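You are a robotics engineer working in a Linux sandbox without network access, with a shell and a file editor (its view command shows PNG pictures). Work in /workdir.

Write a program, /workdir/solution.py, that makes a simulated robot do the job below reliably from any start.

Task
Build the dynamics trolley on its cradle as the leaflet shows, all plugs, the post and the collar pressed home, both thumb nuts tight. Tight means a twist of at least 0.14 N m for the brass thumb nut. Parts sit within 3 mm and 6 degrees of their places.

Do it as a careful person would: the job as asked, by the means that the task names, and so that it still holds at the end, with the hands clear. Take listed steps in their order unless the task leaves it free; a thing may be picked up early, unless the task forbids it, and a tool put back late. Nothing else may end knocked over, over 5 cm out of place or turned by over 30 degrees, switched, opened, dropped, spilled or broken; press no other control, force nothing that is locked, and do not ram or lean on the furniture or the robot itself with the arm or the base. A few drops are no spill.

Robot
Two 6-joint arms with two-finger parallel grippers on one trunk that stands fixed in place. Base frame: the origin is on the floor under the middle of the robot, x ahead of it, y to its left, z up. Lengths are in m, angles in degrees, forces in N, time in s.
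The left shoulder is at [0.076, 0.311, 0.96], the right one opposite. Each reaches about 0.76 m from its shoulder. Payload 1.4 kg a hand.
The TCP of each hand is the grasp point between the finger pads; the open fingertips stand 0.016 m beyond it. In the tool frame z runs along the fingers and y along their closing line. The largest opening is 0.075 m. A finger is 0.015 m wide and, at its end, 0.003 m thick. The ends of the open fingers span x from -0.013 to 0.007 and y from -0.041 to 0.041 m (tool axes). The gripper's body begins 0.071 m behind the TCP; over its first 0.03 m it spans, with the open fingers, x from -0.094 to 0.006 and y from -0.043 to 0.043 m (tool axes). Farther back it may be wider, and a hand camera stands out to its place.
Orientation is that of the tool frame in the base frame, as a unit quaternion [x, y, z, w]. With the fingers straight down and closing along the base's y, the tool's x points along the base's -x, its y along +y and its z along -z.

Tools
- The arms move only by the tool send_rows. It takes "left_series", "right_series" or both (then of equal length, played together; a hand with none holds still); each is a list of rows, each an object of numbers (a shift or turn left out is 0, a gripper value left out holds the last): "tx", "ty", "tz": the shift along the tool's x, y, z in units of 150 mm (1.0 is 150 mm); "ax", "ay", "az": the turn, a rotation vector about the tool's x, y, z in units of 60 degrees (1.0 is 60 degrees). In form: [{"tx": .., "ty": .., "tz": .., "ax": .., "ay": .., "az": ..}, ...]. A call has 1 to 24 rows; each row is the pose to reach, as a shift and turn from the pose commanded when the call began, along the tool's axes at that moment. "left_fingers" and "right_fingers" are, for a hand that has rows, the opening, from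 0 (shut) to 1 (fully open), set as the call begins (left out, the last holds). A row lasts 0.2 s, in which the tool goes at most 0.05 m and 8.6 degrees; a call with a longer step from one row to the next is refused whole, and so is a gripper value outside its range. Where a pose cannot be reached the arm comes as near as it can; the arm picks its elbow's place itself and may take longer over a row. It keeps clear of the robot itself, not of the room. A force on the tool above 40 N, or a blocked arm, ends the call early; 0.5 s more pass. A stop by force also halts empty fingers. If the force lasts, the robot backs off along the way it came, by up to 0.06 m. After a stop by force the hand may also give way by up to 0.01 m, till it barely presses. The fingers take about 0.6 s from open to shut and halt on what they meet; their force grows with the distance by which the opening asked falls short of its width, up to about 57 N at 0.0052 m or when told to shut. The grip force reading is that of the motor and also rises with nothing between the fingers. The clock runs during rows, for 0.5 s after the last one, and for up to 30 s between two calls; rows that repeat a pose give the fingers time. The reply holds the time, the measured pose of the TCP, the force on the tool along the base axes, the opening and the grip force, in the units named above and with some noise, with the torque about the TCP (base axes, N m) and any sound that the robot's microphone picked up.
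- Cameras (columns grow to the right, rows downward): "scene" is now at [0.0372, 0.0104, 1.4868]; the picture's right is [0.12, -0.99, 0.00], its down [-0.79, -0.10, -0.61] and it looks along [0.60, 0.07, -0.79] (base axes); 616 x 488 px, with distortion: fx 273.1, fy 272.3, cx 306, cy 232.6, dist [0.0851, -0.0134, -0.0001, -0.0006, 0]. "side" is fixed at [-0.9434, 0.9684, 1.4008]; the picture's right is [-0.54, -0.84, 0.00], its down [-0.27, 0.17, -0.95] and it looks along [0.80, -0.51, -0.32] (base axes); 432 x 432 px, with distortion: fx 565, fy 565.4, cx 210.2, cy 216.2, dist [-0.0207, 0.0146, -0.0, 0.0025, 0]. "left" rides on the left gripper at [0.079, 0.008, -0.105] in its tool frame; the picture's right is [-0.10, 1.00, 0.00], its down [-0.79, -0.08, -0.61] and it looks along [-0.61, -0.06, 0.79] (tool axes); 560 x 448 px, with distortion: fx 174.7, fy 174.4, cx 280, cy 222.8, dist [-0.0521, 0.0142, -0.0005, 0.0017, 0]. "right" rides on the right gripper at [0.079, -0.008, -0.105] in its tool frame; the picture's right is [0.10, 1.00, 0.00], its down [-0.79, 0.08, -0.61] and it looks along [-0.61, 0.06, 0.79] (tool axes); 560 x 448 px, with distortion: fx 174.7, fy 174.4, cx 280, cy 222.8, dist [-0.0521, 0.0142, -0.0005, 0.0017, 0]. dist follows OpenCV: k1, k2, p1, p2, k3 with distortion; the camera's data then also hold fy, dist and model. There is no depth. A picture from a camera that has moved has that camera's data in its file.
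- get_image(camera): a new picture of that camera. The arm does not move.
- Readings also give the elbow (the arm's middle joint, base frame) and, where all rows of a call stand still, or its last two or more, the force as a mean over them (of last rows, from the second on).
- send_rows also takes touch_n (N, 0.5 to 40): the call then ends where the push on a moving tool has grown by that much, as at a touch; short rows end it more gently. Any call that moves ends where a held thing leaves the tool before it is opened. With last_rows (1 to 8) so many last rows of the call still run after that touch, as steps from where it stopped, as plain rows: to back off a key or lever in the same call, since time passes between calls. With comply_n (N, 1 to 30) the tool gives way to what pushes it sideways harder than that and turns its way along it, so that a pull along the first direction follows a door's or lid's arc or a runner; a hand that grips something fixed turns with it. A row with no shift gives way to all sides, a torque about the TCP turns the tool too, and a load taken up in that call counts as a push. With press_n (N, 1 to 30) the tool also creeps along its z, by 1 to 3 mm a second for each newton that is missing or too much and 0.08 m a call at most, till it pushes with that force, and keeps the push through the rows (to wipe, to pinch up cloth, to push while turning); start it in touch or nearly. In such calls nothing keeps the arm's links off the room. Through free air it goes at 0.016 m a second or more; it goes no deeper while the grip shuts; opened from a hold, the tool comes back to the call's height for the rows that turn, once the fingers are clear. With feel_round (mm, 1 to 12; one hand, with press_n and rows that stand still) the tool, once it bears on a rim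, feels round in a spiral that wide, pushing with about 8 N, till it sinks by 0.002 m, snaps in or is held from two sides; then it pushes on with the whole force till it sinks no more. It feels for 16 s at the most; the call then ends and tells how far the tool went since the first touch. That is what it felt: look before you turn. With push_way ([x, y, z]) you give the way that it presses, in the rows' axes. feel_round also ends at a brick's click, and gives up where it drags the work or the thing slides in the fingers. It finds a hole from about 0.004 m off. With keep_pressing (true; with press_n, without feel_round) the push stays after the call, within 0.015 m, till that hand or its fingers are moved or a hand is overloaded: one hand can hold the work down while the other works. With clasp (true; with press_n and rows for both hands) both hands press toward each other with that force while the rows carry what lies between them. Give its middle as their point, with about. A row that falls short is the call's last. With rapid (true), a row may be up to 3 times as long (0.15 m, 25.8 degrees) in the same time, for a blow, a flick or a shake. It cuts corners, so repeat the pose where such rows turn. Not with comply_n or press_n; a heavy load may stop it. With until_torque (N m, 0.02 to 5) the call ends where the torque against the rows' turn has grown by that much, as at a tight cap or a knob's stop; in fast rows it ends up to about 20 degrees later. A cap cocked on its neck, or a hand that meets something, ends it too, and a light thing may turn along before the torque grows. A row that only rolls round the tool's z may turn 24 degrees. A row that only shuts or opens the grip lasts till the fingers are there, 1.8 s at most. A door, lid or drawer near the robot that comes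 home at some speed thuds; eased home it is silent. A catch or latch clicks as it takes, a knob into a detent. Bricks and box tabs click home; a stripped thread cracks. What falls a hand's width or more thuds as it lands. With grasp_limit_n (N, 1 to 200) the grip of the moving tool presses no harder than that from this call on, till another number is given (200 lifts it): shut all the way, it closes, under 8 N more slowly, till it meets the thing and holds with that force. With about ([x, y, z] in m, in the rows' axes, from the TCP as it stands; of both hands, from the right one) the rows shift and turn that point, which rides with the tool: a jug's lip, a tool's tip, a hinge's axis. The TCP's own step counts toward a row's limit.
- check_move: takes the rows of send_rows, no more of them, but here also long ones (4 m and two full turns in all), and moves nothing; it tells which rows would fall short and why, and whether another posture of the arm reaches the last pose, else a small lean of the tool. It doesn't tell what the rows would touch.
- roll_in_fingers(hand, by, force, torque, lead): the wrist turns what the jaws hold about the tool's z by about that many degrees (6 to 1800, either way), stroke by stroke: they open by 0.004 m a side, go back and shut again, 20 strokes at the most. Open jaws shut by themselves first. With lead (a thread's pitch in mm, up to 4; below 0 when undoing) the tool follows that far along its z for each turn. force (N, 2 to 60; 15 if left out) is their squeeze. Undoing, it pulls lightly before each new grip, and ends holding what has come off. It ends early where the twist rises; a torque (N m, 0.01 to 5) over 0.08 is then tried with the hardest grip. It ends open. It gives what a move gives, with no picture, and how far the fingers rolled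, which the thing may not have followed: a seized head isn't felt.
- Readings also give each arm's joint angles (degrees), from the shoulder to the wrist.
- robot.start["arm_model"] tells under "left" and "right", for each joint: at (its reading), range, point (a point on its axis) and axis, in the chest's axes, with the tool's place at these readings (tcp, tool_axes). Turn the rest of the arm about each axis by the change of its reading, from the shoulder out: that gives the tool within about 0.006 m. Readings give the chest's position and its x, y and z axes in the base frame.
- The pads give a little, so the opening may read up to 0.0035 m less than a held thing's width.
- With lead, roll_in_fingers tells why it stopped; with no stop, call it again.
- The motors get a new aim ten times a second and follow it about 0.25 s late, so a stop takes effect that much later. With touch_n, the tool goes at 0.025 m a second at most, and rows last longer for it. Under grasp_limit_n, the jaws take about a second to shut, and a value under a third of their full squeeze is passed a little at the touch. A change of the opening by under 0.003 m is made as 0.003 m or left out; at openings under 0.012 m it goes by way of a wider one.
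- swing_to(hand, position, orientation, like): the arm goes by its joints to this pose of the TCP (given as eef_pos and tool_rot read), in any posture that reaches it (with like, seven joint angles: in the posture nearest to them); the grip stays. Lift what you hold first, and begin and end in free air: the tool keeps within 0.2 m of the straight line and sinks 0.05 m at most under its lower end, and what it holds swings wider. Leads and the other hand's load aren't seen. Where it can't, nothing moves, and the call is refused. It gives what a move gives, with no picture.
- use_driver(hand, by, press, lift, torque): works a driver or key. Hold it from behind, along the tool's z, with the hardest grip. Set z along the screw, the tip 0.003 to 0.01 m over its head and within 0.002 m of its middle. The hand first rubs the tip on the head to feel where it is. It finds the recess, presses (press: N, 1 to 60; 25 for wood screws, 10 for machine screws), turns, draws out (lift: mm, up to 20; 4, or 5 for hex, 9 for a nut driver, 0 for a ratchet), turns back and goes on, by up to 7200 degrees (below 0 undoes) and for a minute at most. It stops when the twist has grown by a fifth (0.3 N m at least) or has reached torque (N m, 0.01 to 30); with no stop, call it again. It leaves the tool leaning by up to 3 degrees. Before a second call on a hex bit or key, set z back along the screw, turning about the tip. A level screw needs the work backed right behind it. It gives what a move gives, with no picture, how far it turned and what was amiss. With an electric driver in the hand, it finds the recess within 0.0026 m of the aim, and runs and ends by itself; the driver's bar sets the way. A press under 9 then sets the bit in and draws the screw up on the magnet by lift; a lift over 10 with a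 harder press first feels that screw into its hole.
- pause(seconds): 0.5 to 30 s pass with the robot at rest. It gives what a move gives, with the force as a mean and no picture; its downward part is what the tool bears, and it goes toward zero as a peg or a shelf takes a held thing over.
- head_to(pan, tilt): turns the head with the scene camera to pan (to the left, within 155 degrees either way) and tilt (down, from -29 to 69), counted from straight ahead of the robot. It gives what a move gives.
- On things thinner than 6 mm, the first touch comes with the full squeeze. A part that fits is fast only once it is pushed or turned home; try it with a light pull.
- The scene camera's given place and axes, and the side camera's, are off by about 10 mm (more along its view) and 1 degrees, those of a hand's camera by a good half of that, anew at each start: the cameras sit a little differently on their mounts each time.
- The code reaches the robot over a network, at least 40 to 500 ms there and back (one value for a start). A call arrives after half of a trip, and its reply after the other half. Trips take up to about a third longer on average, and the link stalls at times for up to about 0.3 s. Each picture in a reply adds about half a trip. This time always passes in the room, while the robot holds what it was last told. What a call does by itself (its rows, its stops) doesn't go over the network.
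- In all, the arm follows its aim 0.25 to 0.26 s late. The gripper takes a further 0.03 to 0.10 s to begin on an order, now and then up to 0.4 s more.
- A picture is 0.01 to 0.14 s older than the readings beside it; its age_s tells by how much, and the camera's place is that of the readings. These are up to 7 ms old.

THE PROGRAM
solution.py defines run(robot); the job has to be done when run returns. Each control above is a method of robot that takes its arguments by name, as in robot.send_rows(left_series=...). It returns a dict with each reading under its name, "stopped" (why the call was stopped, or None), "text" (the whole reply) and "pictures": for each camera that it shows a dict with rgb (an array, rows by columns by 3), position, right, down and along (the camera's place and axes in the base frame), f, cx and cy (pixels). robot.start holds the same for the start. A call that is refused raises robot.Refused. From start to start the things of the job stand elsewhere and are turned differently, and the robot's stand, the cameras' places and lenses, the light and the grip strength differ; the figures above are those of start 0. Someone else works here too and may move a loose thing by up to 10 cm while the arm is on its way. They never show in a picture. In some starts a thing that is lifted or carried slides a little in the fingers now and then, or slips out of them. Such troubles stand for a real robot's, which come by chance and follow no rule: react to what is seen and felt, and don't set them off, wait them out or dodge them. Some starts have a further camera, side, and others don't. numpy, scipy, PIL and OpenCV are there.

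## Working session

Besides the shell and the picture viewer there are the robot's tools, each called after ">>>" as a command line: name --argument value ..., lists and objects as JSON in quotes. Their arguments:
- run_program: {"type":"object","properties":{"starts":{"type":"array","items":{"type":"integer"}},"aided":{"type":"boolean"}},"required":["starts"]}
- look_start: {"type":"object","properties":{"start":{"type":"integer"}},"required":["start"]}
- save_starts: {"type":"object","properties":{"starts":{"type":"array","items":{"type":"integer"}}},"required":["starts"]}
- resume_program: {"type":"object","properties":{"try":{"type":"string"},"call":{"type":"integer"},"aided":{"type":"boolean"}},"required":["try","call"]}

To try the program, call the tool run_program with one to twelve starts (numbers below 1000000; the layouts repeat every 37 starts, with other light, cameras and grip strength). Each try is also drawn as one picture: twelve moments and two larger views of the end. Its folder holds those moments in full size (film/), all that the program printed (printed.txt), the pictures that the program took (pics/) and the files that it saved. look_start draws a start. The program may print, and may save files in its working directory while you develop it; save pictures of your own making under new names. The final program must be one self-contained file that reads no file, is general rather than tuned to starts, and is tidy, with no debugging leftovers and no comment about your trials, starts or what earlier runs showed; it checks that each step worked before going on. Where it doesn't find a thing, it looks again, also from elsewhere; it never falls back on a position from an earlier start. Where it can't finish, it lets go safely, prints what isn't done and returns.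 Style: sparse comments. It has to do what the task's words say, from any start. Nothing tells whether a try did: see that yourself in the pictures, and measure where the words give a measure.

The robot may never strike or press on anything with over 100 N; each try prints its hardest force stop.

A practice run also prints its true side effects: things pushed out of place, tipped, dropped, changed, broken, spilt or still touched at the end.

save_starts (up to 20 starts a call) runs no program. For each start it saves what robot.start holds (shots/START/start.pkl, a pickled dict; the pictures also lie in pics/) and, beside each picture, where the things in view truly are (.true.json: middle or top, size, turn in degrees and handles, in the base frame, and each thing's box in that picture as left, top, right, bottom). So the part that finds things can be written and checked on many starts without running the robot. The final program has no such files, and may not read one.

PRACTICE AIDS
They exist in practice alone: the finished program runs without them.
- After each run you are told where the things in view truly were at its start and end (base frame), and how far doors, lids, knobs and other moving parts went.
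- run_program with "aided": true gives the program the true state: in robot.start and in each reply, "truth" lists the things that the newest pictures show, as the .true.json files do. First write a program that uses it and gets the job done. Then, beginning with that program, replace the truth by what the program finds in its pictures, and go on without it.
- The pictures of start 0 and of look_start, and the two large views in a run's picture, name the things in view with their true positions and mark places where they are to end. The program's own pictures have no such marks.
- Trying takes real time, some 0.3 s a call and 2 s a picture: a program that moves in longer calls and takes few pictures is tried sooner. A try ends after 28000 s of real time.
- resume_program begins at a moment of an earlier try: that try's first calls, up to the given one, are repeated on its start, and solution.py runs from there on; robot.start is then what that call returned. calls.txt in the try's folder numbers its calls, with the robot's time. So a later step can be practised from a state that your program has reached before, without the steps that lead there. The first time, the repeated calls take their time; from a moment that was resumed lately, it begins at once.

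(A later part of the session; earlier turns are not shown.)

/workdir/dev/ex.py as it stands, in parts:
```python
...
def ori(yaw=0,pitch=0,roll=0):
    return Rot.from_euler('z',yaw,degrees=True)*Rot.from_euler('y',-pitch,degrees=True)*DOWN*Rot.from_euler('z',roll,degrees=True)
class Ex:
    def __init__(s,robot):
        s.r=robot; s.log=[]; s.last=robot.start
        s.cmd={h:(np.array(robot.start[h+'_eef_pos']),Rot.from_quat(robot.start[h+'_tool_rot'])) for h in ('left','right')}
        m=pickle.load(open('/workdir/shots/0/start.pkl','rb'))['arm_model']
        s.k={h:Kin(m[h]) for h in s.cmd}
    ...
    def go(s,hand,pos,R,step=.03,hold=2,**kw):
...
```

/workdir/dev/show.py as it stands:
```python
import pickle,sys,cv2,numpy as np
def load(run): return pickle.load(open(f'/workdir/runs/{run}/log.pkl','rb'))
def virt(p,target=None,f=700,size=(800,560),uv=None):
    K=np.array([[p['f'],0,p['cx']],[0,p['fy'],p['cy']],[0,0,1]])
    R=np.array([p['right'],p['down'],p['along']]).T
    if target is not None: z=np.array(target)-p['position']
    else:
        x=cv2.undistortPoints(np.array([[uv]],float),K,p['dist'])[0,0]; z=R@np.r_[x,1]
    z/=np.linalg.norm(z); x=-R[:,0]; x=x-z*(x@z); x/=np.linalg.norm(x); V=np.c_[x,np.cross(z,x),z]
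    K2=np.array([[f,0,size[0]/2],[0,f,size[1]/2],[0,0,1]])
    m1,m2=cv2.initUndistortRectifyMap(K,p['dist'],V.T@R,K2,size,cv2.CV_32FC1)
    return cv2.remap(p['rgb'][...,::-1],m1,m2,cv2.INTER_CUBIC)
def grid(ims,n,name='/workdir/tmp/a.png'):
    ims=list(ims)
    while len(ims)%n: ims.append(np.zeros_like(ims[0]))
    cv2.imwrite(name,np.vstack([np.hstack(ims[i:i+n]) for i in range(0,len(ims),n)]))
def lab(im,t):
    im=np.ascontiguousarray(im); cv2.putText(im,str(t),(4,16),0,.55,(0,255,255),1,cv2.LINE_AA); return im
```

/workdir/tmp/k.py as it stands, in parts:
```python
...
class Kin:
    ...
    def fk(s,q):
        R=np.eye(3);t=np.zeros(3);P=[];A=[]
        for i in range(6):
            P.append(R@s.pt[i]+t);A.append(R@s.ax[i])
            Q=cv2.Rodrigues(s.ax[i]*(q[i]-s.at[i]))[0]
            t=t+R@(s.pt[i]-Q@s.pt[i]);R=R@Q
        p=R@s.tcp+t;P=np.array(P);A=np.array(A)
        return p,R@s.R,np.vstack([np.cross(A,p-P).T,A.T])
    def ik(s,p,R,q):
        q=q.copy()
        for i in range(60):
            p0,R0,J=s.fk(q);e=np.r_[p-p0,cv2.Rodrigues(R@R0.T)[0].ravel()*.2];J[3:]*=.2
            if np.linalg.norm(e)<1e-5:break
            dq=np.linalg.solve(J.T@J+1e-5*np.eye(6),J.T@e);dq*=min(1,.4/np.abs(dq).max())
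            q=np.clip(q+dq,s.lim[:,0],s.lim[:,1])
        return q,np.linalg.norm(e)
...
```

>>> run_program --starts '[7]'

```text
start 7: the program ran to its end; ended at 316 s after 188 calls; force stops 0; side effects: none; picture: runs/007_start7/film.png
truly, at the start (base frame, m): wheel set middle [0.323, 0.441, 0.785], turned -90.0 degrees; wheel set middle [0.323, 0.363, 0.785], turned -90.0 degrees; ballast block middle [0.433, 0.425, 0.772], turned -90.0 degrees; trolley deck middle [0.498, 0.365, 0.779], turned -90.0 degrees; brass mass middle [0.359, -0.187, 0.776], turned 177.0 degrees; brass mass middle [0.355, -0.267, 0.776], turned 177.0 degrees; red mass middle [0.351, -0.347, 0.777], turned 177.0 degrees; timing card middle [0.49, -0.274, 0.789], turned -93.0 degrees; axle keeper middle [0.249, 0.23, 0.749], turned 123.0 degrees; brass thumb nut middle [0.284, -0.179, 0.769], turned 177.0 degrees; axle keeper middle [0.345, 0.223, 0.749], turned -169.0 degrees; brass thumb nut middle [0.281, -0.244, 0.769], turned 177.0 degrees; mass post middle [0.276, -0.348, 0.778], turned 177.0 degrees; grip collar middle [0.278, -0.298, 0.769], turned 177.0 degrees; card clip middle [0.429, -0.186, 0.773], turned -93.0 degrees; red buffer middle [0.421, -0.345, 0.766], turned -93.0 degrees
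truly, at the end (base frame, m): wheel set middle [0.323, 0.441, 0.785], turned -90.0 degrees; wheel set middle [0.323, 0.363, 0.785], turned -90.0 degrees; ballast block middle [0.433, 0.425, 0.772], turned -90.0 degrees; trolley deck middle [0.498, 0.365, 0.779], turned -90.0 degrees; brass mass middle [0.359, -0.187, 0.776], turned 177.0 degrees; brass mass middle [0.355, -0.267, 0.776], turned 177.0 degrees; red mass middle [0.351, -0.347, 0.777], turned 177.0 degrees; timing card middle [0.49, -0.274, 0.789], turned -93.0 degrees; axle keeper middle [0.249, 0.23, 0.749], turned 123.0 degrees; brass thumb nut middle [0.284, -0.179, 0.769], turned 177.0 degrees; axle keeper middle [0.345, 0.223, 0.749], turned -169.0 degrees; brass thumb nut middle [0.281, -0.244, 0.769], turned 177.0 degrees; mass post middle [0.276, -0.348, 0.778], turned 177.0 degrees; grip collar middle [0.278, -0.298, 0.769], turned 177.0 degrees; card clip middle [0.429, -0.186, 0.773], turned -93.0 degrees; red buffer middle [0.421, -0.345, 0.766], turned -93.0 degrees
0 fing1.0 left [0.301, 0.0536, 0.8226]
1 fing0.6 left [0.3011, 0.0533, 0.8226]
2 fing0.3 left [0.3008, 0.0535, 0.8219]
3 fing0.0 left [0.3009, 0.0533, 0.8219]
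4 mutual right [0.3512, -0.0634, 0.9894]
5 mutualL left [0.3613, 0.0542, 0.9327]
6 mutual right [0.3544, -0.084, 0.9715]
7 mutualL left [0.3612, 0.0525, 0.9236]
8 mutual right [0.3533, -0.0826, 0.9883]
9 mutualL left [0.3581, 0.0482, 0.9248]
10 mutual right [0.3524, -0.0842, 0.9877]
11 mutualL left [0.3644, 0.0781, 0.9337]
12 mutual right [0.3581, -0.0811, 0.9552]
13 mutualL left [0.3605, 0.0484, 0.9351]
14 mutual right [0.3201, -0.1005, 0.963]
15 mutualL left [0.359, 0.0522, 0.9005]
16 push0 left [0.3523, 0.0418, 0.773]
0.37 [0.3699, 0.0431, 0.7668] [-5.0, 3.0, 1.1]
0.39 [0.3739, 0.0418, 0.7686] [-8.1, 1.7, 2.1]
0.41 [0.3745, 0.0419, 0.773] [-12.1, 2.2, 1.6]
0.42 [0.3733, 0.0426, 0.7759] [-14.4, 3.1, 4.3]
0.43 [0.372, 0.0431, 0.7796] [-16.6, 2.1, 5.8]
17 push1 left [0.3503, 0.0477, 0.758]
```

```bash
cd /workdir; python3 -c "import matplotlib; print(matplotlib.__version__)"; python3 -c "import numba" ; which gcc cc; cat > tmp/id.py <<'E'
import sys; sys.path.insert(0,'tmp')
from k import *
np.set_printoptions(precision=2,suppress=True,linewidth=170)
rec=pickle.load(open('runs/007_start7/rec.pkl','rb'))
m=pickle.load(open('shots/0/start.pkl','rb'))['arm_model']
h='left';k=Kin(m[h])
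for i,x in enumerate(rec[:66]):
    if i<41 and i%2: continue
    r=x['r'];q=np.delete(r[h+'_joint angles'],2);c=np.degrees(x['q'][h])
    J=k.fk(np.radians(q))[2]; tau=J.T@np.r_[r.get(h+'_mean force',r[h+'_ft_force']),r[h+'_ft_torque']]
    print(i,x['n'],x['hold'],'cmd',c-np.degrees(rec[0]['q'][h]),'lag',c-q,'tau',tau)
for h in ('left','right'):
  k=Kin(m[h])
  for sl in (slice(0,66),slice(66,None)):
    E=[];T=[]
    for x in rec[sl]:
        r=x['r'];q=np.delete(r[h+'_joint angles'],2);c=np.degrees(x['q'][h])
        J=k.fk(np.radians(q))[2];T.append(J.T@np.r_[r.get(h+'_mean force',r[h+'_ft_force']),r[h+'_ft_torque']]);E.append(c-q)
    E=np.array(E);T=np.array(T)
    print(h,'q',q,'hi',np.percentile(E,90,0),'lo',np.percentile(E,10,0))
    print('  k',np.array([np.polyfit(np.radians(E[:,j]),T[:,j],1) for j in range(6)]).T)
E
python3 tmp/id.py
```

```text
0 1 1 cmd [0. 0. 0. 0. 0. 0.] lag [-0.45  0.98  0.17 -0.83  0.56 -0.49] tau [ 0.28 -0.73 -0.44 -0.07 -0.1   0.06]
2 1 1 cmd [0.3  0.42 0.6  0.6  0.6  0.6 ] lag [-0.15  1.3   0.07  0.07  0.56  0.11] tau [ 0.07 -1.31 -1.08 -0.37 -0.02  0.01]
4 1 1 cmd [0.6  0.84 1.2  1.2  1.2  1.2 ] lag [-0.05  1.32  0.17  0.67  0.36  0.31] tau [ 0.35 -0.66 -0.8  -0.38 -0.12  0.  ]
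6 1 1 cmd [0.9  1.26 1.8  1.8  1.8  1.8 ] lag [0.25 1.24 0.27 1.07 0.76 0.61] tau [ 0.42 -0.36 -0.33 -0.18 -0.12  0.01]
8 1 1 cmd [1.2  1.68 2.4  2.4  2.4  2.4 ] lag [0.45 1.36 0.27 1.27 0.76 0.81] tau [-0.38 -0.25 -0.14 -0.05  0.13 -0.05]
10 1 1 cmd [1.5 2.1 3.  3.  3.  3. ] lag [0.45 1.18 0.57 1.07 0.56 0.71] tau [ 0.02 -0.52 -0.3  -0.04  0.03 -0.07]
12 1 1 cmd [1.2  1.68 2.4  2.4  2.4  2.4 ] lag [ 0.25  0.66 -0.03  0.17 -0.04  0.11] tau [-0.44  0.44  1.11  0.67  0.18 -0.07]
14 1 1 cmd [0.9  1.26 1.8  1.8  1.8  1.8 ] lag [ 0.05  0.24 -0.63 -0.33 -0.54 -0.49] tau [-0.17 -0.16  0.01  0.1   0.12 -0.01]
16 1 1 cmd [0.6  0.84 1.2  1.2  1.2  1.2 ] lag [-0.15 -0.18 -1.13 -0.83 -0.44 -0.69] tau [-0.15  0.61  1.05  0.61  0.06  0.01]
18 1 1 cmd [0.3  0.42 0.6  0.6  0.6  0.6 ] lag [-0.35 -0.6  -0.63 -1.13 -0.54 -0.59] tau [ 0.06  1.05  1.    0.43 -0.05  0.03]
20 1 1 cmd [0. 0. 0. 0. 0. 0.] lag [-0.25 -1.02 -0.83 -0.83 -0.64 -0.69] tau [-0.14  0.79  0.94  0.45  0.03  0.01]
22 1 1 cmd [-0.3  -0.42 -0.6  -0.6  -0.6  -0.6 ] lag [-0.25 -1.44 -1.13 -0.83 -0.74 -0.69] tau [-0.21  1.3   1.07  0.41  0.04  0.01]
24 1 1 cmd [-0.6  -0.84 -1.2  -1.2  -1.2  -1.2 ] lag [-0.25 -1.56 -1.03 -0.53 -0.54 -0.49] tau [-0.21  1.02  0.78  0.3   0.06  0.  ]
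26 1 1 cmd [-0.9  -1.26 -1.8  -1.8  -1.8  -1.8 ] lag [-0.35 -1.78 -0.73 -1.03 -0.64 -0.69] tau [ 0.25  0.64  0.36  0.08 -0.09  0.03]
28 1 1 cmd [-1.2  -1.68 -2.4  -2.4  -2.4  -2.4 ] lag [-0.35 -1.7  -0.83 -0.83 -0.54 -0.79] tau [ 0.27  0.96  0.47  0.08 -0.12  0.07]
30 1 1 cmd [-1.5 -2.1 -3.  -3.  -3.  -3. ] lag [-0.35 -1.52 -1.13 -0.73 -0.64 -0.79] tau [ 0.26  1.15  0.76  0.24 -0.13  0.08]
32 1 1 cmd [-1.2  -1.68 -2.4  -2.4  -2.4  -2.4 ] lag [-0.05 -1.1  -0.53 -0.13  0.26 -0.09] tau [-0.02  0.91  0.69  0.22 -0.03  0.02]
34 1 1 cmd [-0.9  -1.26 -1.8  -1.8  -1.8  -1.8 ] lag [ 0.15 -0.58  0.07  0.47  0.76  0.51] tau [ 0.25 -0.2  -0.8  -0.54 -0.11  0.04]
36 1 1 cmd [-0.6  -0.84 -1.2  -1.2  -1.2  -1.2 ] lag [ 0.35 -0.16  0.57  1.07  0.56  0.41] tau [-0.21 -0.06 -0.78 -0.58 -0.01  0.02]
38 1 1 cmd [-0.3  -0.42 -0.6  -0.6  -0.6  -0.6 ] lag [0.45 0.26 0.27 1.07 0.86 0.81] tau [ 0.03  0.21 -0.17 -0.21 -0.07 -0.02]
40 1 1 cmd [ 0.  0.  0. -0.  0. -0.] lag [0.55 0.68 0.67 0.87 0.86 0.51] tau [-0.86 -0.42 -0.73 -0.44  0.31 -0.1 ]
41 3 2 cmd [ 0.68 -1.15 -2.3  -2.42  1.57  2.06] lag [ 0.24 -0.47 -0.82 -1.05  0.42  0.67] tau [-0.34  0.73  1.08  0.63  0.08 -0.12]
42 0 10 cmd [ 0.68 -1.15 -2.3  -2.42  1.57  2.06] lag [ 0.24 -0.47 -0.72 -1.05  0.42  0.47] tau [-0.25  0.75  1.1   0.62  0.06 -0.12]
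43 6 0 cmd [-2.33  1.15 -1.62  1.82  0.21 -1.  ] lag [-0.18  1.03  0.25  1.18 -0.44 -0.59] tau [ 0.28 -0.7  -0.22  0.01 -0.02  0.07]
44 3 2 cmd [ 2.49  2.4   0.93  0.75  0.94 -0.56] lag [0.34 1.39 0.4  0.22 0.5  0.15] tau [-0.04 -0.69 -0.51 -0.17  0.03 -0.  ]
45 3 0 cmd [-0.71  0.36 -0.89  0.47 -0.81 -0.54] lag [-0.26 -0.86 -0.72 -0.06 -0.35 -0.03] tau [ 0.23  0.96  0.82  0.29 -0.09  0.02]
46 6 0 cmd [ 1.88 -2.21 -0.82 -1.75 -0.25  1.48] lag [ 0.43 -1.22 -0.95 -0.78  0.31  0.49] tau [ 0.09  0.28  0.12  0.05 -0.06 -0.02]
47 0 10 cmd [ 1.88 -2.21 -0.82 -1.75 -0.25  1.48] lag [ 0.33 -1.22 -0.85 -0.78  0.31  0.39] tau [-0.14  0.82  0.41  0.11 -0.02 -0.05]
48 3 2 cmd [ 0.86 -1.5   2.21 -0.67 -1.97  0.65] lag [-0.39 -0.52  0.68  0.19 -0.72 -0.25] tau [ 0.4  -0.31 -1.06 -0.71 -0.14  0.11]
49 6 2 cmd [ 2.24 -0.2   1.29 -0.01  0.15  1.43] lag [ 0.5   0.78 -0.24  0.85  0.8   0.44] tau [-0.29 -0.07  0.19  0.14  0.11 -0.09]
50 3 2 cmd [ 2.34 -2.43  1.82  2.41  2.29 -1.76] lag [ 0.49 -1.34  0.09  0.67  0.54 -0.65] tau [ 0.14  0.34 -0.43 -0.48 -0.17  0.13]
51 6 2 cmd [-1.17  0.19 -0.29  2.16 -2.3   1.16] lag [-0.32  0.98 -0.92 -0.08 -0.44  0.47] tau [ 0.1   0.58  1.67  1.1   0.02 -0.12]
52 0 10 cmd [-1.17  0.19 -0.29  2.16 -2.3   1.16] lag [-0.32  0.98 -0.92 -0.08 -0.34  0.47] tau [ 0.02  0.47  1.46  0.97  0.09 -0.11]
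53 6 0 cmd [-2.17  1.71 -2.17 -0.78 -0.35  2.33] lag [-0.12  1.29 -1.1  -1.31  0.81  0.64] tau [ 0.08  0.9   2.09  1.33 -0.01 -0.17]
54 3 2 cmd [ 0.43  0.27  1.55  0.3  -1.06 -0.44] lag [ 0.28  0.05  0.52  0.17  0.1  -0.33] tau [ 0.02 -0.56 -1.   -0.58  0.01  0.05]
55 6 2 cmd [-1.77 -0.47  2.05 -2.28  1.61 -0.42] lag [-0.32 -0.68  0.52 -1.32  0.47 -0.32] tau [ 0.48 -0.18 -0.97 -0.64 -0.21  0.13]
56 6 2 cmd [ 2.22 -1.87  1.82 -2.2  -0.6  -0.35] lag [ 0.27 -1.58 -0.01 -0.84 -0.74 -0.24] tau [-0.05  0.14 -0.54 -0.41  0.02  0.03]
57 0 10 cmd [ 2.22 -1.87  1.82 -2.2  -0.6  -0.35] lag [ 0.17 -1.48 -0.01 -0.84 -0.74 -0.24] tau [-0.03  0.46 -0.21 -0.25 -0.01  0.04]
58 6 0 cmd [ 0.05 -0.78  2.47 -0.92 -1.59  1.9 ] lag [-0.29 -0.5   0.44  0.44 -0.53  0.91] tau [ 0.04 -0.14 -0.92 -0.64  0.01 -0.03]
59 6 2 cmd [-1.79  0.85  1.07 -1.66 -0.52  2.05] lag [-0.14  0.93 -0.56 -0.5   0.43  0.56] tau [ 0.13  0.24  1.31  0.91  0.01 -0.1 ]
60 3 0 cmd [ 0.36 -2.47  1.36  2.39  0.45 -0.9 ] lag [ 0.41 -1.29 -0.67  1.46  0.81 -0.79] tau [-0.39  0.13 -0.33 -0.35  0.06  0.08]
61 6 2 cmd [-0.    1.22 -1.61 -0.56 -2.19  1.13] lag [ 0.05  1.2  -0.94 -1.29 -0.53  0.54] tau [-0.14  0.36  1.5   1.07  0.12 -0.13]
62 0 10 cmd [-0.    1.22 -1.61 -0.56 -2.19  1.13] lag [ 0.05  1.1  -0.84 -1.19 -0.53  0.54] tau [-0.22  0.39  1.45  1.01  0.13 -0.15]
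63 6 2 cmd [-1.86 -2.13 -2.15  1.84  0.67 -0.02] lag [-0.21 -1.25 -1.28  0.91  0.93 -0.61] tau [ 0.26  1.03  0.8   0.26 -0.21  0.07]
64 6 2 cmd [-2.04  0.39 -1.51  1.54 -0.06  2.44] lag [-0.18  1.18 -0.44  0.41  0.    0.75] tau [ 0.14 -0.05  0.52  0.41 -0.02  0.01]
65 3 2 cmd [ 2.07 -2.17  1.67 -0.59 -0.87  2.47] lag [ 0.22 -0.99  0.75 -0.93 -0.42  0.48] tau [ 0.01 -0.23 -1.07 -0.7   0.01  0.03]
left q [ 28.   24.4 103.3  15.4 106.   22.6] hi [0.45 1.3  0.49 1.07 0.78 0.69] lo [-0.33 -1.54 -0.99 -1.04 -0.64 -0.69]
  k [[-30.36 -23.18 -64.72 -16.23   1.55  -4.9 ]
 [  0.04   0.13  -0.16   0.06  -0.01  -0.  ]]
left q [ 11.4  10.6 118.5  45.3  91.8  10.4] hi [0.42 0.88 0.59 0.85 0.64 0.7 ] lo [-0.36 -1.06 -1.18 -0.66 -0.58 -0.64]
  k [[-25.02 -14.08 -48.54 -19.09   3.75  -4.47]
 [  0.04   0.09  -0.16   0.04  -0.02   0.  ]]
right q [  1.    6.  125.3  11.4  88.3   0.6] hi [0.5  0.88 0.68 1.02 0.78 0.49] lo [-0.46 -1.09 -1.12 -1.08 -0.54 -0.59]
  k [[-30.94 -33.52 -53.35  -7.72   4.74  -5.25]
 [  0.     0.03  -0.11  -0.01  -0.02  -0.01]]
right q [29.8 30.  90.4 52.2 95.5 28.8] hi [0.48 1.21 0.66 0.76 0.69 0.58] lo [-0.47 -1.32 -0.84 -0.83 -0.61 -0.55]
  k [[-28.24 -13.88 -50.59 -13.5    3.8   -4.22]
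 [ -0.04   0.04  -0.08  -0.03   0.01  -0.  ]]Traceback (most recent call last):
  File "<string>", line 1, in <module>
    import matplotlib; print(matplotlib.__version__)
    ^^^^^^^^^^^^^^^^^
ModuleNotFoundError: No module named 'matplotlib'
Traceback (most recent call last):
  File "<string>", line 1, in <module>
    import numba
ModuleNotFoundError: No module named 'numba'
which: no gcc in (/usr/local/sbin:/usr/local/bin:/usr/sbin:/usr/bin:/sbin:/bin)
which: no cc in (/usr/local/sbin:/usr/local/bin:/usr/sbin:/usr/bin:/sbin:/bin)
```

```bash
cd /workdir; cat > solution.py <<'E'
import sys; sys.path.insert(0,'/workdir/dev')
from ex import *
def run(robot):
    e=Ex(robot); L,R='left','right'; rng=np.random.default_rng(0)
    rec=[]
    def goq(seq,tag):
        kw={}
        for j,h in enumerate((L,R)):
            p0,R0=e.cmd[h]; rows=[]
            for dq in seq:
                p,M,_=e.k[h].fk(q0[j]+np.radians(dq)); M=Rot.from_matrix(M)
                d=R0.inv().apply(p-p0); w=(R0.inv()*M).as_rotvec(degrees=True)
                rows.append(dict(zip(('tx','ty','tz','ax','ay','az'),map(float,np.r_[d/0.15,w/60]))))
            kw[h+'_series']=rows
            e.cmd[h]=(p,M)
        r=robot.send_rows(**kw); e.last=r; rec.append(dict(q={h:q0[j]+np.radians(seq[-1]) for j,h in enumerate((L,R))},r=r,tag=tag)); return r
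    e.go(R,[.45,-.2,.90],ori(0,40)); e.go(L,[.52,.12,.88],ori(0,35))
    for h in (L,R):
        r=robot.swing_to(hand=h,position=e.cmd[h][0].tolist(),orientation=e.cmd[h][1].as_quat().tolist()); print(r[h+'_eef_pos'])
    q0=[e.k[h].ik(e.cmd[h][0],e.cmd[h][1].as_matrix(),e.q(h))[0] for h in (L,R)]
    S=np.array([1,1,1,-1,1,1.])
    goq([S*-1.,S*-2.,S*-3],'pre'); goq([S*-1.5,S*0],'pre')
    for a in np.arange(.05,2,.05): goq([S*a],'up')
    goq([S*1.,S*0,S*-1.],'pre')
    for a in np.arange(-1.05,-3,-.05): goq([S*a],'down')
    W=np.array([.4,1.4,.85,1,.65,.65])
    for i in range(12):
        c=rng.uniform(-.5,.5,6)
        goq([c+S*W*a*(-1)**k for k,a in enumerate(np.r_[1.2,2,np.linspace(2.2,0.8,14),0,0])],'dither')
    for i in range(12):
        c=rng.uniform(-.5,.5,6)
        goq([c+S*W*a*(-1)**(k//2) for k,a in enumerate(np.r_[1.2,2,np.repeat(np.linspace(1.8,0.8,9),2),0,0])],'dither2')
    for i in range(12):
        c=rng.uniform(-.5,.5,6)
        goq([c+S*a for a in (-1,-2,-3,-3)],'pre'); goq([c+S*a for a in (-1.5,-.75,0,.75,1.5,1.5)],'fast')
    pickle.dump(rec,open('rec.pkl','wb'))
E
cat > tmp/id2.py <<'E'
import sys; sys.path.insert(0,'tmp')
from k import *
from scipy.optimize import least_squares
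np.set_printoptions(precision=2,suppress=True,linewidth=170)
rec=pickle.load(open(sys.argv[1]+'/rec.pkl','rb'))
m=pickle.load(open('shots/0/start.pkl','rb'))['arm_model']
def est(k,r,h):
    q=np.radians(np.delete(r[h+'_joint angles'],2)); M=Rot.from_quat(r[h+'_tool_rot'])
    def f(x):
        p,R,J=k.fk(x); sg=1 if h=='left' else -1
        el=np.array([.06,.3*sg,.96])+Rot.from_euler('z',-sg*x[0]).apply([.02+.264*np.sin(x[1]),0,.264*np.cos(x[1])])
        return np.r_[(x-q)/5e-4,(p-r[h+'_eef_pos'])/1e-4,(Rot.from_matrix(R)*M.inv()).as_rotvec()/1e-3,(el-r[h+'_elbow'])/1e-4]
    return least_squares(f,q).x
for h in ('left','right'):
    k=Kin(m[h]); D={}
    for x in rec:
        q=est(k,x['r'],h); D.setdefault(x['tag'],[]).append(np.r_[np.degrees(x['q'][h]-q),(k.fk(x['q'][h])[0]-k.fk(q)[0])*1000])
    for t,v in D.items():
        v=np.array(v)
        if t=='pre':continue
        print(h,t,'mean',v.mean(0),'sd',v.std(0))
        if h=='left' and t in('up',):
            for j in range(6): print('   ',j,' '.join('%d'%round(a*100) for a in v[:,j]))
E
```

```text
(no output)
```

>>> run_program --starts '[5]' --aided true

```text
start 5: the program crashed; ended at 76 s after 86 calls; force stops 0; side effects: none; picture: runs/008_start5/film.png
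truly, at the start (base frame, m): wheel set middle [0.398, 0.3, 0.785], turned -75.0 degrees; wheel set middle [0.418, 0.225, 0.785], turned -75.0 degrees; ballast block middle [0.508, 0.313, 0.772], turned -75.0 degrees; trolley deck middle [0.586, 0.272, 0.779], turned -75.0 degrees; brass mass middle [0.481, -0.326, 0.776], turned -179.0 degrees; brass mass middle [0.483, -0.406, 0.776], turned -179.0 degrees; red mass middle [0.484, -0.486, 0.777], turned -179.0 degrees; timing card middle [0.617, -0.404, 0.789], turned -89.0 degrees; axle keeper middle [0.41, 0.139, 0.764], turned -75.0 degrees; brass thumb nut middle [0.406, -0.323, 0.769], turned -179.0 degrees; axle keeper middle [0.314, 0.338, 0.749], turned -138.0 degrees; brass thumb nut middle [0.407, -0.388, 0.769], turned -179.0 degrees; mass post middle [0.409, -0.492, 0.778], turned -179.0 degrees; grip collar middle [0.408, -0.442, 0.769], turned -179.0 degrees; card clip middle [0.551, -0.32, 0.773], turned -89.0 degrees; red buffer middle [0.554, -0.479, 0.766], turned -89.0 degrees
truly, at the end (base frame, m): wheel set middle [0.398, 0.3, 0.785], turned -75.0 degrees; wheel set middle [0.418, 0.225, 0.785], turned -75.0 degrees; ballast block middle [0.508, 0.313, 0.772], turned -75.0 degrees; trolley deck middle [0.586, 0.272, 0.779], turned -75.0 degrees; brass mass middle [0.481, -0.326, 0.776], turned -179.0 degrees; brass mass middle [0.483, -0.406, 0.776], turned -179.0 degrees; red mass middle [0.484, -0.486, 0.777], turned -179.0 degrees; timing card middle [0.617, -0.404, 0.789], turned -89.0 degrees; axle keeper middle [0.41, 0.139, 0.764], turned -75.0 degrees; brass thumb nut middle [0.406, -0.323, 0.769], turned -179.0 degrees; axle keeper middle [0.314, 0.338, 0.749], turned -138.0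 degrees; brass thumb nut middle [0.407, -0.388, 0.769], turned -179.0 degrees; mass post middle [0.409, -0.492, 0.778], turned -179.0 degrees; grip collar middle [0.408, -0.442, 0.769], turned -179.0 degrees; card clip middle [0.551, -0.32, 0.773], turned -89.0 degrees; red buffer middle [0.554, -0.479, 0.766], turned -89.0 degrees
[0.516, 0.1231, 0.8821]
[0.4439, -0.2016, 0.8988]
Traceback (most recent call last):
  File "solution.py", line 29, in run
    goq([c+S*W*a*(-1)**k for k,a in enumerate(np.r_[1.2,2,np.linspace(2.2,0.8,14),0,0])],'dither')
    ~~~^^^^^^^^^^^^^^^^^^^^^^^^^^^^^^^^^^^^^^^^^^^^^^^^^^^^^^^^^^^^^^^^^^^^^^^^^^^^^^^^^^^^^^^^^^^
  File "solution.py", line 16, in goq
    r=robot.send_rows(**kw); e.last=r; rec.append(dict(q={h:q0[j]+np.radians(seq[-1]) for j,h in enumerate((L,R))},r=r,tag=tag)); return r
Refused: row 1 steps farther than a row can; nothing moved
```

```bash
cd /workdir; python3 tmp/id2.py runs/008_start5; python3 -c "
import sys; sys.path.insert(0,'dev')
from show import *
L=load('007_start7')
grid([lab(cv2.rotate(L[i]['pic']['rgb'][...,::-1],cv2.ROTATE_180),i) for i in (0,3,4,6,8,10,12,14,13)],3)
"
```

```text
Traceback (most recent call last):
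  File "/workdir/tmp/id2.py", line 5, in <module>
    rec=pickle.load(open(sys.argv[1]+'/rec.pkl','rb'))
                    ~~~~^^^^^^^^^^^^^^^^^^^^^^^^^^^^^
FileNotFoundError: [Errno 2] No such file or directory: 'runs/008_start5/rec.pkl'
```

View /workdir/tmp/a.png

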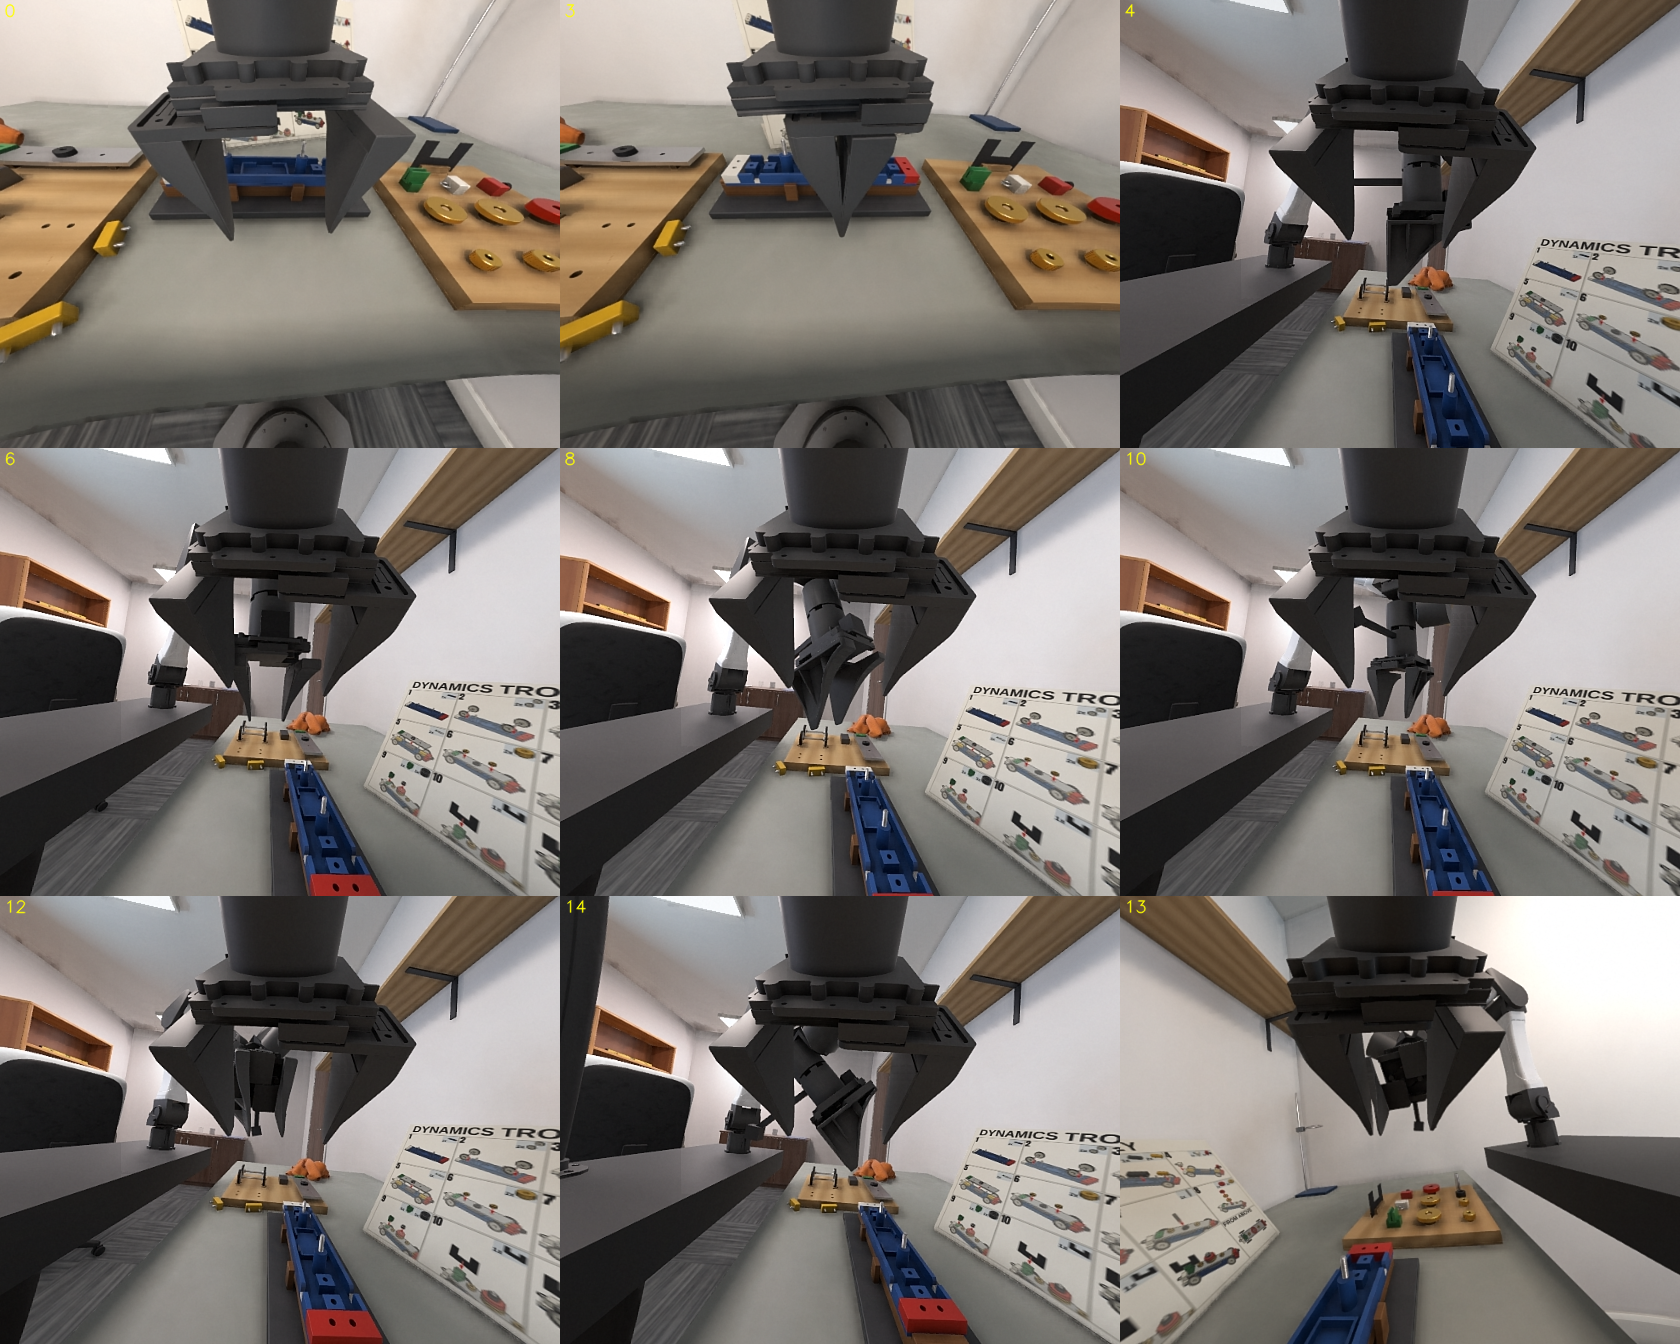

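```bash
cd /workdir; python3 - <<'E'
s=open('solution.py').read()
s=s.replace("    W=np.array","    goq([S*-1.5,S*0],'pre')\n    W=np.array")
s=s.replace("kw[h+'_series']=rows","kw[h+'_series']=rows; kw['rapid']=tag.startswith('dither')")
s=s.replace("goq([c+S*a for a in (-1,-2,-3,-3)],'pre')","goq([c+S*a for a in (0,-1,-2,-3,-3)],'pre')")
s=s.replace("; return r\n","; pickle.dump(rec,open('rec.pkl','wb')); return r\n")
open('solution.py','w').write(s)
E
```

```text
(no output)
```

>>> run_program --starts '[5]' --aided true

```text
start 5: the program ran to its end; ended at 230 s after 134 calls; force stops 0; side effects: none; picture: runs/009_start5/film.png
truly, at the start (base frame, m): wheel set middle [0.398, 0.3, 0.785], turned -75.0 degrees; wheel set middle [0.418, 0.225, 0.785], turned -75.0 degrees; ballast block middle [0.508, 0.313, 0.772], turned -75.0 degrees; trolley deck middle [0.586, 0.272, 0.779], turned -75.0 degrees; brass mass middle [0.481, -0.326, 0.776], turned -179.0 degrees; brass mass middle [0.483, -0.406, 0.776], turned -179.0 degrees; red mass middle [0.484, -0.486, 0.777], turned -179.0 degrees; timing card middle [0.617, -0.404, 0.789], turned -89.0 degrees; axle keeper middle [0.41, 0.139, 0.764], turned -75.0 degrees; brass thumb nut middle [0.406, -0.323, 0.769], turned -179.0 degrees; axle keeper middle [0.314, 0.338, 0.749], turned -138.0 degrees; brass thumb nut middle [0.407, -0.388, 0.769], turned -179.0 degrees; mass post middle [0.409, -0.492, 0.778], turned -179.0 degrees; grip collar middle [0.408, -0.442, 0.769], turned -179.0 degrees; card clip middle [0.551, -0.32, 0.773], turned -89.0 degrees; red buffer middle [0.554, -0.479, 0.766], turned -89.0 degrees
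truly, at the end (base frame, m): wheel set middle [0.398, 0.3, 0.785], turned -75.0 degrees; wheel set middle [0.418, 0.225, 0.785], turned -75.0 degrees; ballast block middle [0.508, 0.313, 0.772], turned -75.0 degrees; trolley deck middle [0.586, 0.272, 0.779], turned -75.0 degrees; brass mass middle [0.481, -0.326, 0.776], turned -179.0 degrees; brass mass middle [0.483, -0.406, 0.776], turned -179.0 degrees; red mass middle [0.484, -0.486, 0.777], turned -179.0 degrees; timing card middle [0.617, -0.404, 0.789], turned -89.0 degrees; axle keeper middle [0.41, 0.139, 0.764], turned -75.0 degrees; brass thumb nut middle [0.406, -0.323, 0.769], turned -179.0 degrees; axle keeper middle [0.314, 0.338, 0.749], turned -138.0 degrees; brass thumb nut middle [0.407, -0.388, 0.769], turned -179.0 degrees; mass post middle [0.409, -0.492, 0.778], turned -179.0 degrees; grip collar middle [0.408, -0.442, 0.769], turned -179.0 degrees; card clip middle [0.551, -0.32, 0.773], turned -89.0 degrees; red buffer middle [0.554, -0.479, 0.766], turned -89.0 degrees
[0.517, 0.1224, 0.8825]
[0.4433, -0.2016, 0.8986]
```

```bash
cd /workdir; python3 tmp/id2.py runs/009_start5
```

```text
left up mean [  0.51   1.04   0.78  -0.83   0.74   0.59  -3.17  -1.43 -11.42] sd [0.1  0.1  0.15 0.14 0.15 0.1  0.62 0.62 0.75]
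    0 40 45 47 52 33 37 41 44 38 41 43 47 51 51 54 43 45 50 55 53 37 42 44 44 47 52 56 62 65 62 64 69 68 70 59 57 64 59 57
    1 108 113 115 120 118 97 102 106 109 102 106 111 115 118 102 99 103 108 113 78 81 86 90 95 99 105 109 112 117 119 94 98 103 111 108 109 88 90 97
    2 80 75 44 43 47 54 58 62 65 68 72 76 77 64 68 68 71 76 80 83 91 95 99 95 99 85 89 76 80 83 89 93 97 95 82 86 90 95 80
    3 -86 -81 -64 -52 -56 -58 -63 -67 -75 -79 -84 -89 -76 -68 -64 -68 -73 -77 -83 -87 -92 -98 -104 -99 -102 -89 -93 -79 -84 -88 -92 -97 -103 -91 -87 -92 -95 -100 -97
    4 88 93 95 101 54 54 60 63 62 70 68 73 78 82 84 81 87 92 97 59 54 56 55 59 64 70 76 80 85 82 85 91 95 100 63 59 66 59 63
    5 47 51 46 51 44 50 55 60 48 51 55 60 66 61 54 39 43 48 53 51 55 52 56 60 65 70 75 80 66 61 65 70 66 71 76 71 75 71 67
left down mean [-0.09 -1.49 -0.47 -0.   -0.52 -0.34  3.52 -1.97 15.07] sd [0.07 0.18 0.3  0.26 0.11 0.09 0.54 0.58 1.67]
left dither mean [ 0.24  0.16 -0.44 -0.3  -0.05  0.04  2.2  -3.4   1.66] sd [0.08 0.29 0.4  0.25 0.11 0.09 1.15 0.81 1.97]
left dither2 mean [ 0.31 -0.14 -0.24 -0.35 -0.04  0.1   1.6  -3.83  3.09] sd [0.11 0.31 0.36 0.27 0.06 0.15 1.51 0.89 3.04]
left fast mean [  0.57   1.44   0.33  -1.12   0.7    0.54  -0.94  -3.14 -11.7 ] sd [0.1  0.2  0.32 0.21 0.18 0.11 0.94 0.75 1.25]
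right up mean [ 0.38  0.83  0.42 -0.44  0.63  0.46 -1.9   0.63 -6.89] sd [0.07 0.12 0.2  0.24 0.16 0.11 0.65 0.29 0.81]
right down mean [-0.52 -1.48 -0.74  0.77 -0.63 -0.49  2.71 -1.54 12.78] sd [0.15 0.11 0.17 0.2  0.26 0.1  0.79 0.41 0.83]
right dither mean [-0.03 -0.3  -0.12  0.27  0.05 -0.07  0.06 -0.39  2.19] sd [0.11 0.17 0.2  0.2  0.13 0.14 0.8  0.79 1.52]
right dither2 mean [-0.15 -0.2   0.02  0.03 -0.01 -0.07  0.24 -1.05  1.1 ] sd [0.08 0.26 0.33 0.33 0.11 0.11 1.07 0.42 2.04]
right fast mean [ 0.43  0.7   0.66 -0.67  0.83  0.55 -2.31  0.26 -6.93] sd [0.15 0.19 0.22 0.15 0.16 0.17 0.98 0.73 1.04]
```

```bash
cd /workdir
cat > tmp/ba.py <<'E'
import sys; sys.path.insert(0,'dev')
from show import *
from scipy.optimize import least_squares
from scipy.spatial.transform import Rotation as Rot
L=load('006_start7')
P=dict(Lo=118,Li=100,W=30,H=40,eh=110,es=10,b1=69,b2=91,hb=40,st=50,hs=70,hp=54,hf=29,ab=33,pl=145,pw=55,ph=10,rx=33,ry=18,rh=35,bw=8,bl=7,lug=45,lh=28,lw=37,cf=26,sb=34,sw=3)
def W(n,p):
    return eval(n,{},p)
obs={0:((.442,.045,.77),650,(0,0),{'(-Lo,W,H)':(50,192),'(-Li,W,H)':(105,190),'(-Li,-W,H)':(70,322),'(-Lo,-W,H)':(5,325),'(Li,W,H)':(667,174),'(Lo,W,H)':(711,173),'(Lo,-W,H)':(759,302),'(Li,-W,H)':(700,302),'(-eh,es,H)':(64,233),'(-eh,-es,H)':(50,275),'(eh,es,H)':(703,213),'(eh,-es,H)':(716,252),'(-b2,0,hb)':(115,254),'(-b1,0,hb)':(185,252),'(b1,0,hb)':(594,239),'(b2,0,hb)':(657,236),'(-st,0,hs)':(227,187),'(st,0,hs)':(545,177),'(pl,-pw,ph)':(790,410),'(pl,-pw,0)':(784,420),'(-rx,ry,rh)':(306,214),'(rx,ry,rh)':(478,208),'(rx,-ry,rh)':(487,288),'(-rx,-ry,rh)':(302,294),'(-lug,-lw,lh)':(268,345),'(lug,-lw,lh)':(519,333)}),
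1:((.442,.11,.77),800,(900,0),{'(-Lo,W,H)':(964,115),'(-Li,W,H)':(1063,113),'(-Li,-W,H)':(1013,343),'(-Li,-W,hf)':(1029,376),'(-eh,es,H)':(994,180),'(-eh,-es,H)':(974,251),'(-b2,0,hb)':(1093,216),'(-b1,0,hb)':(1224,212),'(-st,0,hs)':(1349,62),'(-st,0,hp)':(1346,148),'(-rx,ry,rh)':(1425,153),'(rx,ry,rh)':(1722,143),'(rx,-ry,rh)':(1790,276),'(-rx,-ry,rh)':(1449,284),'(-lug,-lw,lh)':(1394,396),'(-lug,-lw,ph)':(1390,457),'(-b1-bl,bw,hb)':(1189,180),'(-b1+bl,bw,hb)':(1262,178),'(-b1+bl,-bw,hb)':(1264,246),'(-b1-bl,-bw,hb)':(1184,249)}),
4:((.442,-.025,.77),700,(0,500),{'(Li,W,H)':(557,574),'(Lo,W,H)':(662,573),'(Lo,-W,H)':(790,820),'(Li,-W,H)':(641,824),'(Li,-W,hf)':(624,877),'(Lo,-W,hf)':(757,872),'(eh,es,H)':(637,638),'(eh,-es,H)':(671,715),'(b1,0,hb)':(362,686),'(b2,0,hb)':(527,684),'(st,0,hp)':(178,600),'(b1-bl,bw,hb)':(314,650),'(b1+bl,bw,hb)':(411,649),'(b1+bl,-bw,hb)':(415,728),'(b1-bl,-bw,hb)':(308,730),'((b1+b2)/2-sw,-W,hf)':(434,889),'((b1+b2)/2+sw,-W,hf)':(486,886),'((b1+b2)/2-sw,-W,sb)':(435,868),'((b1+b2)/2+sw,-W,sb)':(486,866),'(lug,-lw,lh)':(115,950),'(Li,-W,cf)':(620,894)}),
6:((.442,.11,.77),700,(900,500),{'(-b2,0,hb)':(1010,725),'(-b1,0,hb)':(1181,720),'(-st,0,hp)':(1340,635),'(-Li,W,H)':(989,605),'(-rx,ry,rh)':(1429,656),'(rx,ry,rh)':(1766,648),'(-rx,-ry,rh)':(1472,801),'(-lug,-lw,lh)':(1406,948),'(-(b1+b2)/2-sw,-W,hf)':(1058,930),'(-(b1+b2)/2+sw,-W,hf)':(1108,926)}),
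8:((.442,.045,.77),400,(0,1000),{'(-st,0,hs)':(180,1101),'(st,0,hs)':(578,1112),'(-st,0,hp)':(195,1182),'(st,0,hp)':(570,1184),'(Li,W,H)':(691,1208),'(Lo,W,H)':(737,1208),'(Lo,-W,H)':(897,1260),'(Li,-W,H)':(831,1261),'(Li,-W,hf)':(818,1302),'(eh,es,H)':(752,1221),'(eh,-es,H)':(797,1236),'(-b2,0,hb)':(17,1238),'(-b1,0,hb)':(120,1237),'(b1,0,hb)':(637,1234),'(b2,0,hb)':(716,1234),'(0,-W,H)':(386,1262),'(0,W,H)':(397,1208),'(-lug,-lw,lh)':(172,1333),'(lug,-lw,lh)':(583,1319),'(0,-W,cf)':(387,1322)})}
names=list(P);T0=np.array([442,45,740.]);R0=Rot.from_euler('z',-90,degrees=True)
def f(x):
    p=dict(zip(names,x));out=[];y=x[len(names):].reshape(-1,6)
    for k,(i,(t,fo,off,pts)) in enumerate(obs.items()):
        c=L[i]['pic'];z=np.array(t)-c['position'];z/=np.linalg.norm(z);a=-c['right'];a=a-z*(a@z);a/=np.linalg.norm(a);V=np.c_[a,np.cross(z,a),z]
        X=R0.apply([W(n,p) for n in pts])+T0-c['position']*1000-y[k,:3]
        X=Rot.from_rotvec(y[k,3:]).apply(X)@V
        out.append((X[:,:2]/X[:,2:]*fo+[450,250]+off-np.array(list(pts.values()))).ravel())
    out.append((y[:,:3]-y[:,:3].mean(0)).ravel()/2);out.append(y[:,3:].ravel()/.1);out.append((x[:len(names)]-list(P.values()))/50)
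    return np.concatenate(out)
r=least_squares(f,np.r_[list(P.values()),np.zeros(30)],loss='soft_l1')
print({n:round(v,1) for n,v in zip(names,r.x.tolist())});y=r.x[len(names):].reshape(-1,6);y[:,3:]*=57.3;print(y.round(1),np.abs(r.fun).mean())
E
python3 tmp/ba.py
```

```text
{'Lo': 130.9, 'Li': 111.0, 'W': 28.8, 'H': 47.1, 'eh': 121.1, 'es': 9.0, 'b1': 75.9, 'b2': 101.2, 'hb': 45.7, 'st': 52.4, 'hs': 81.6, 'hp': 61.4, 'hf': 35.0, 'ab': 33.0, 'pl': 152.7, 'pw': 58.5, 'ph': 6.4, 'rx': 33.4, 'ry': 17.8, 'rh': 42.9, 'bw': 9.0, 'bl': 7.5, 'lug': 45.1, 'lh': 34.8, 'lw': 35.2, 'cf': 32.4, 'sb': 39.5, 'sw': 3.4}
[[ -8.3 -15.  -18.2   2.8   4.7  -1.5]
 [ -6.1 -13.3 -15.2   2.1   4.8  -2. ]
 [ -2.5 -17.8 -10.2   3.4   4.2  -1.9]
 [ -1.1 -13.7  -7.1   3.2   4.6  -1.5]
 [ -2.2 -16.5  -2.    4.4   5.6  -1.3]] 1.0570478301777586
```

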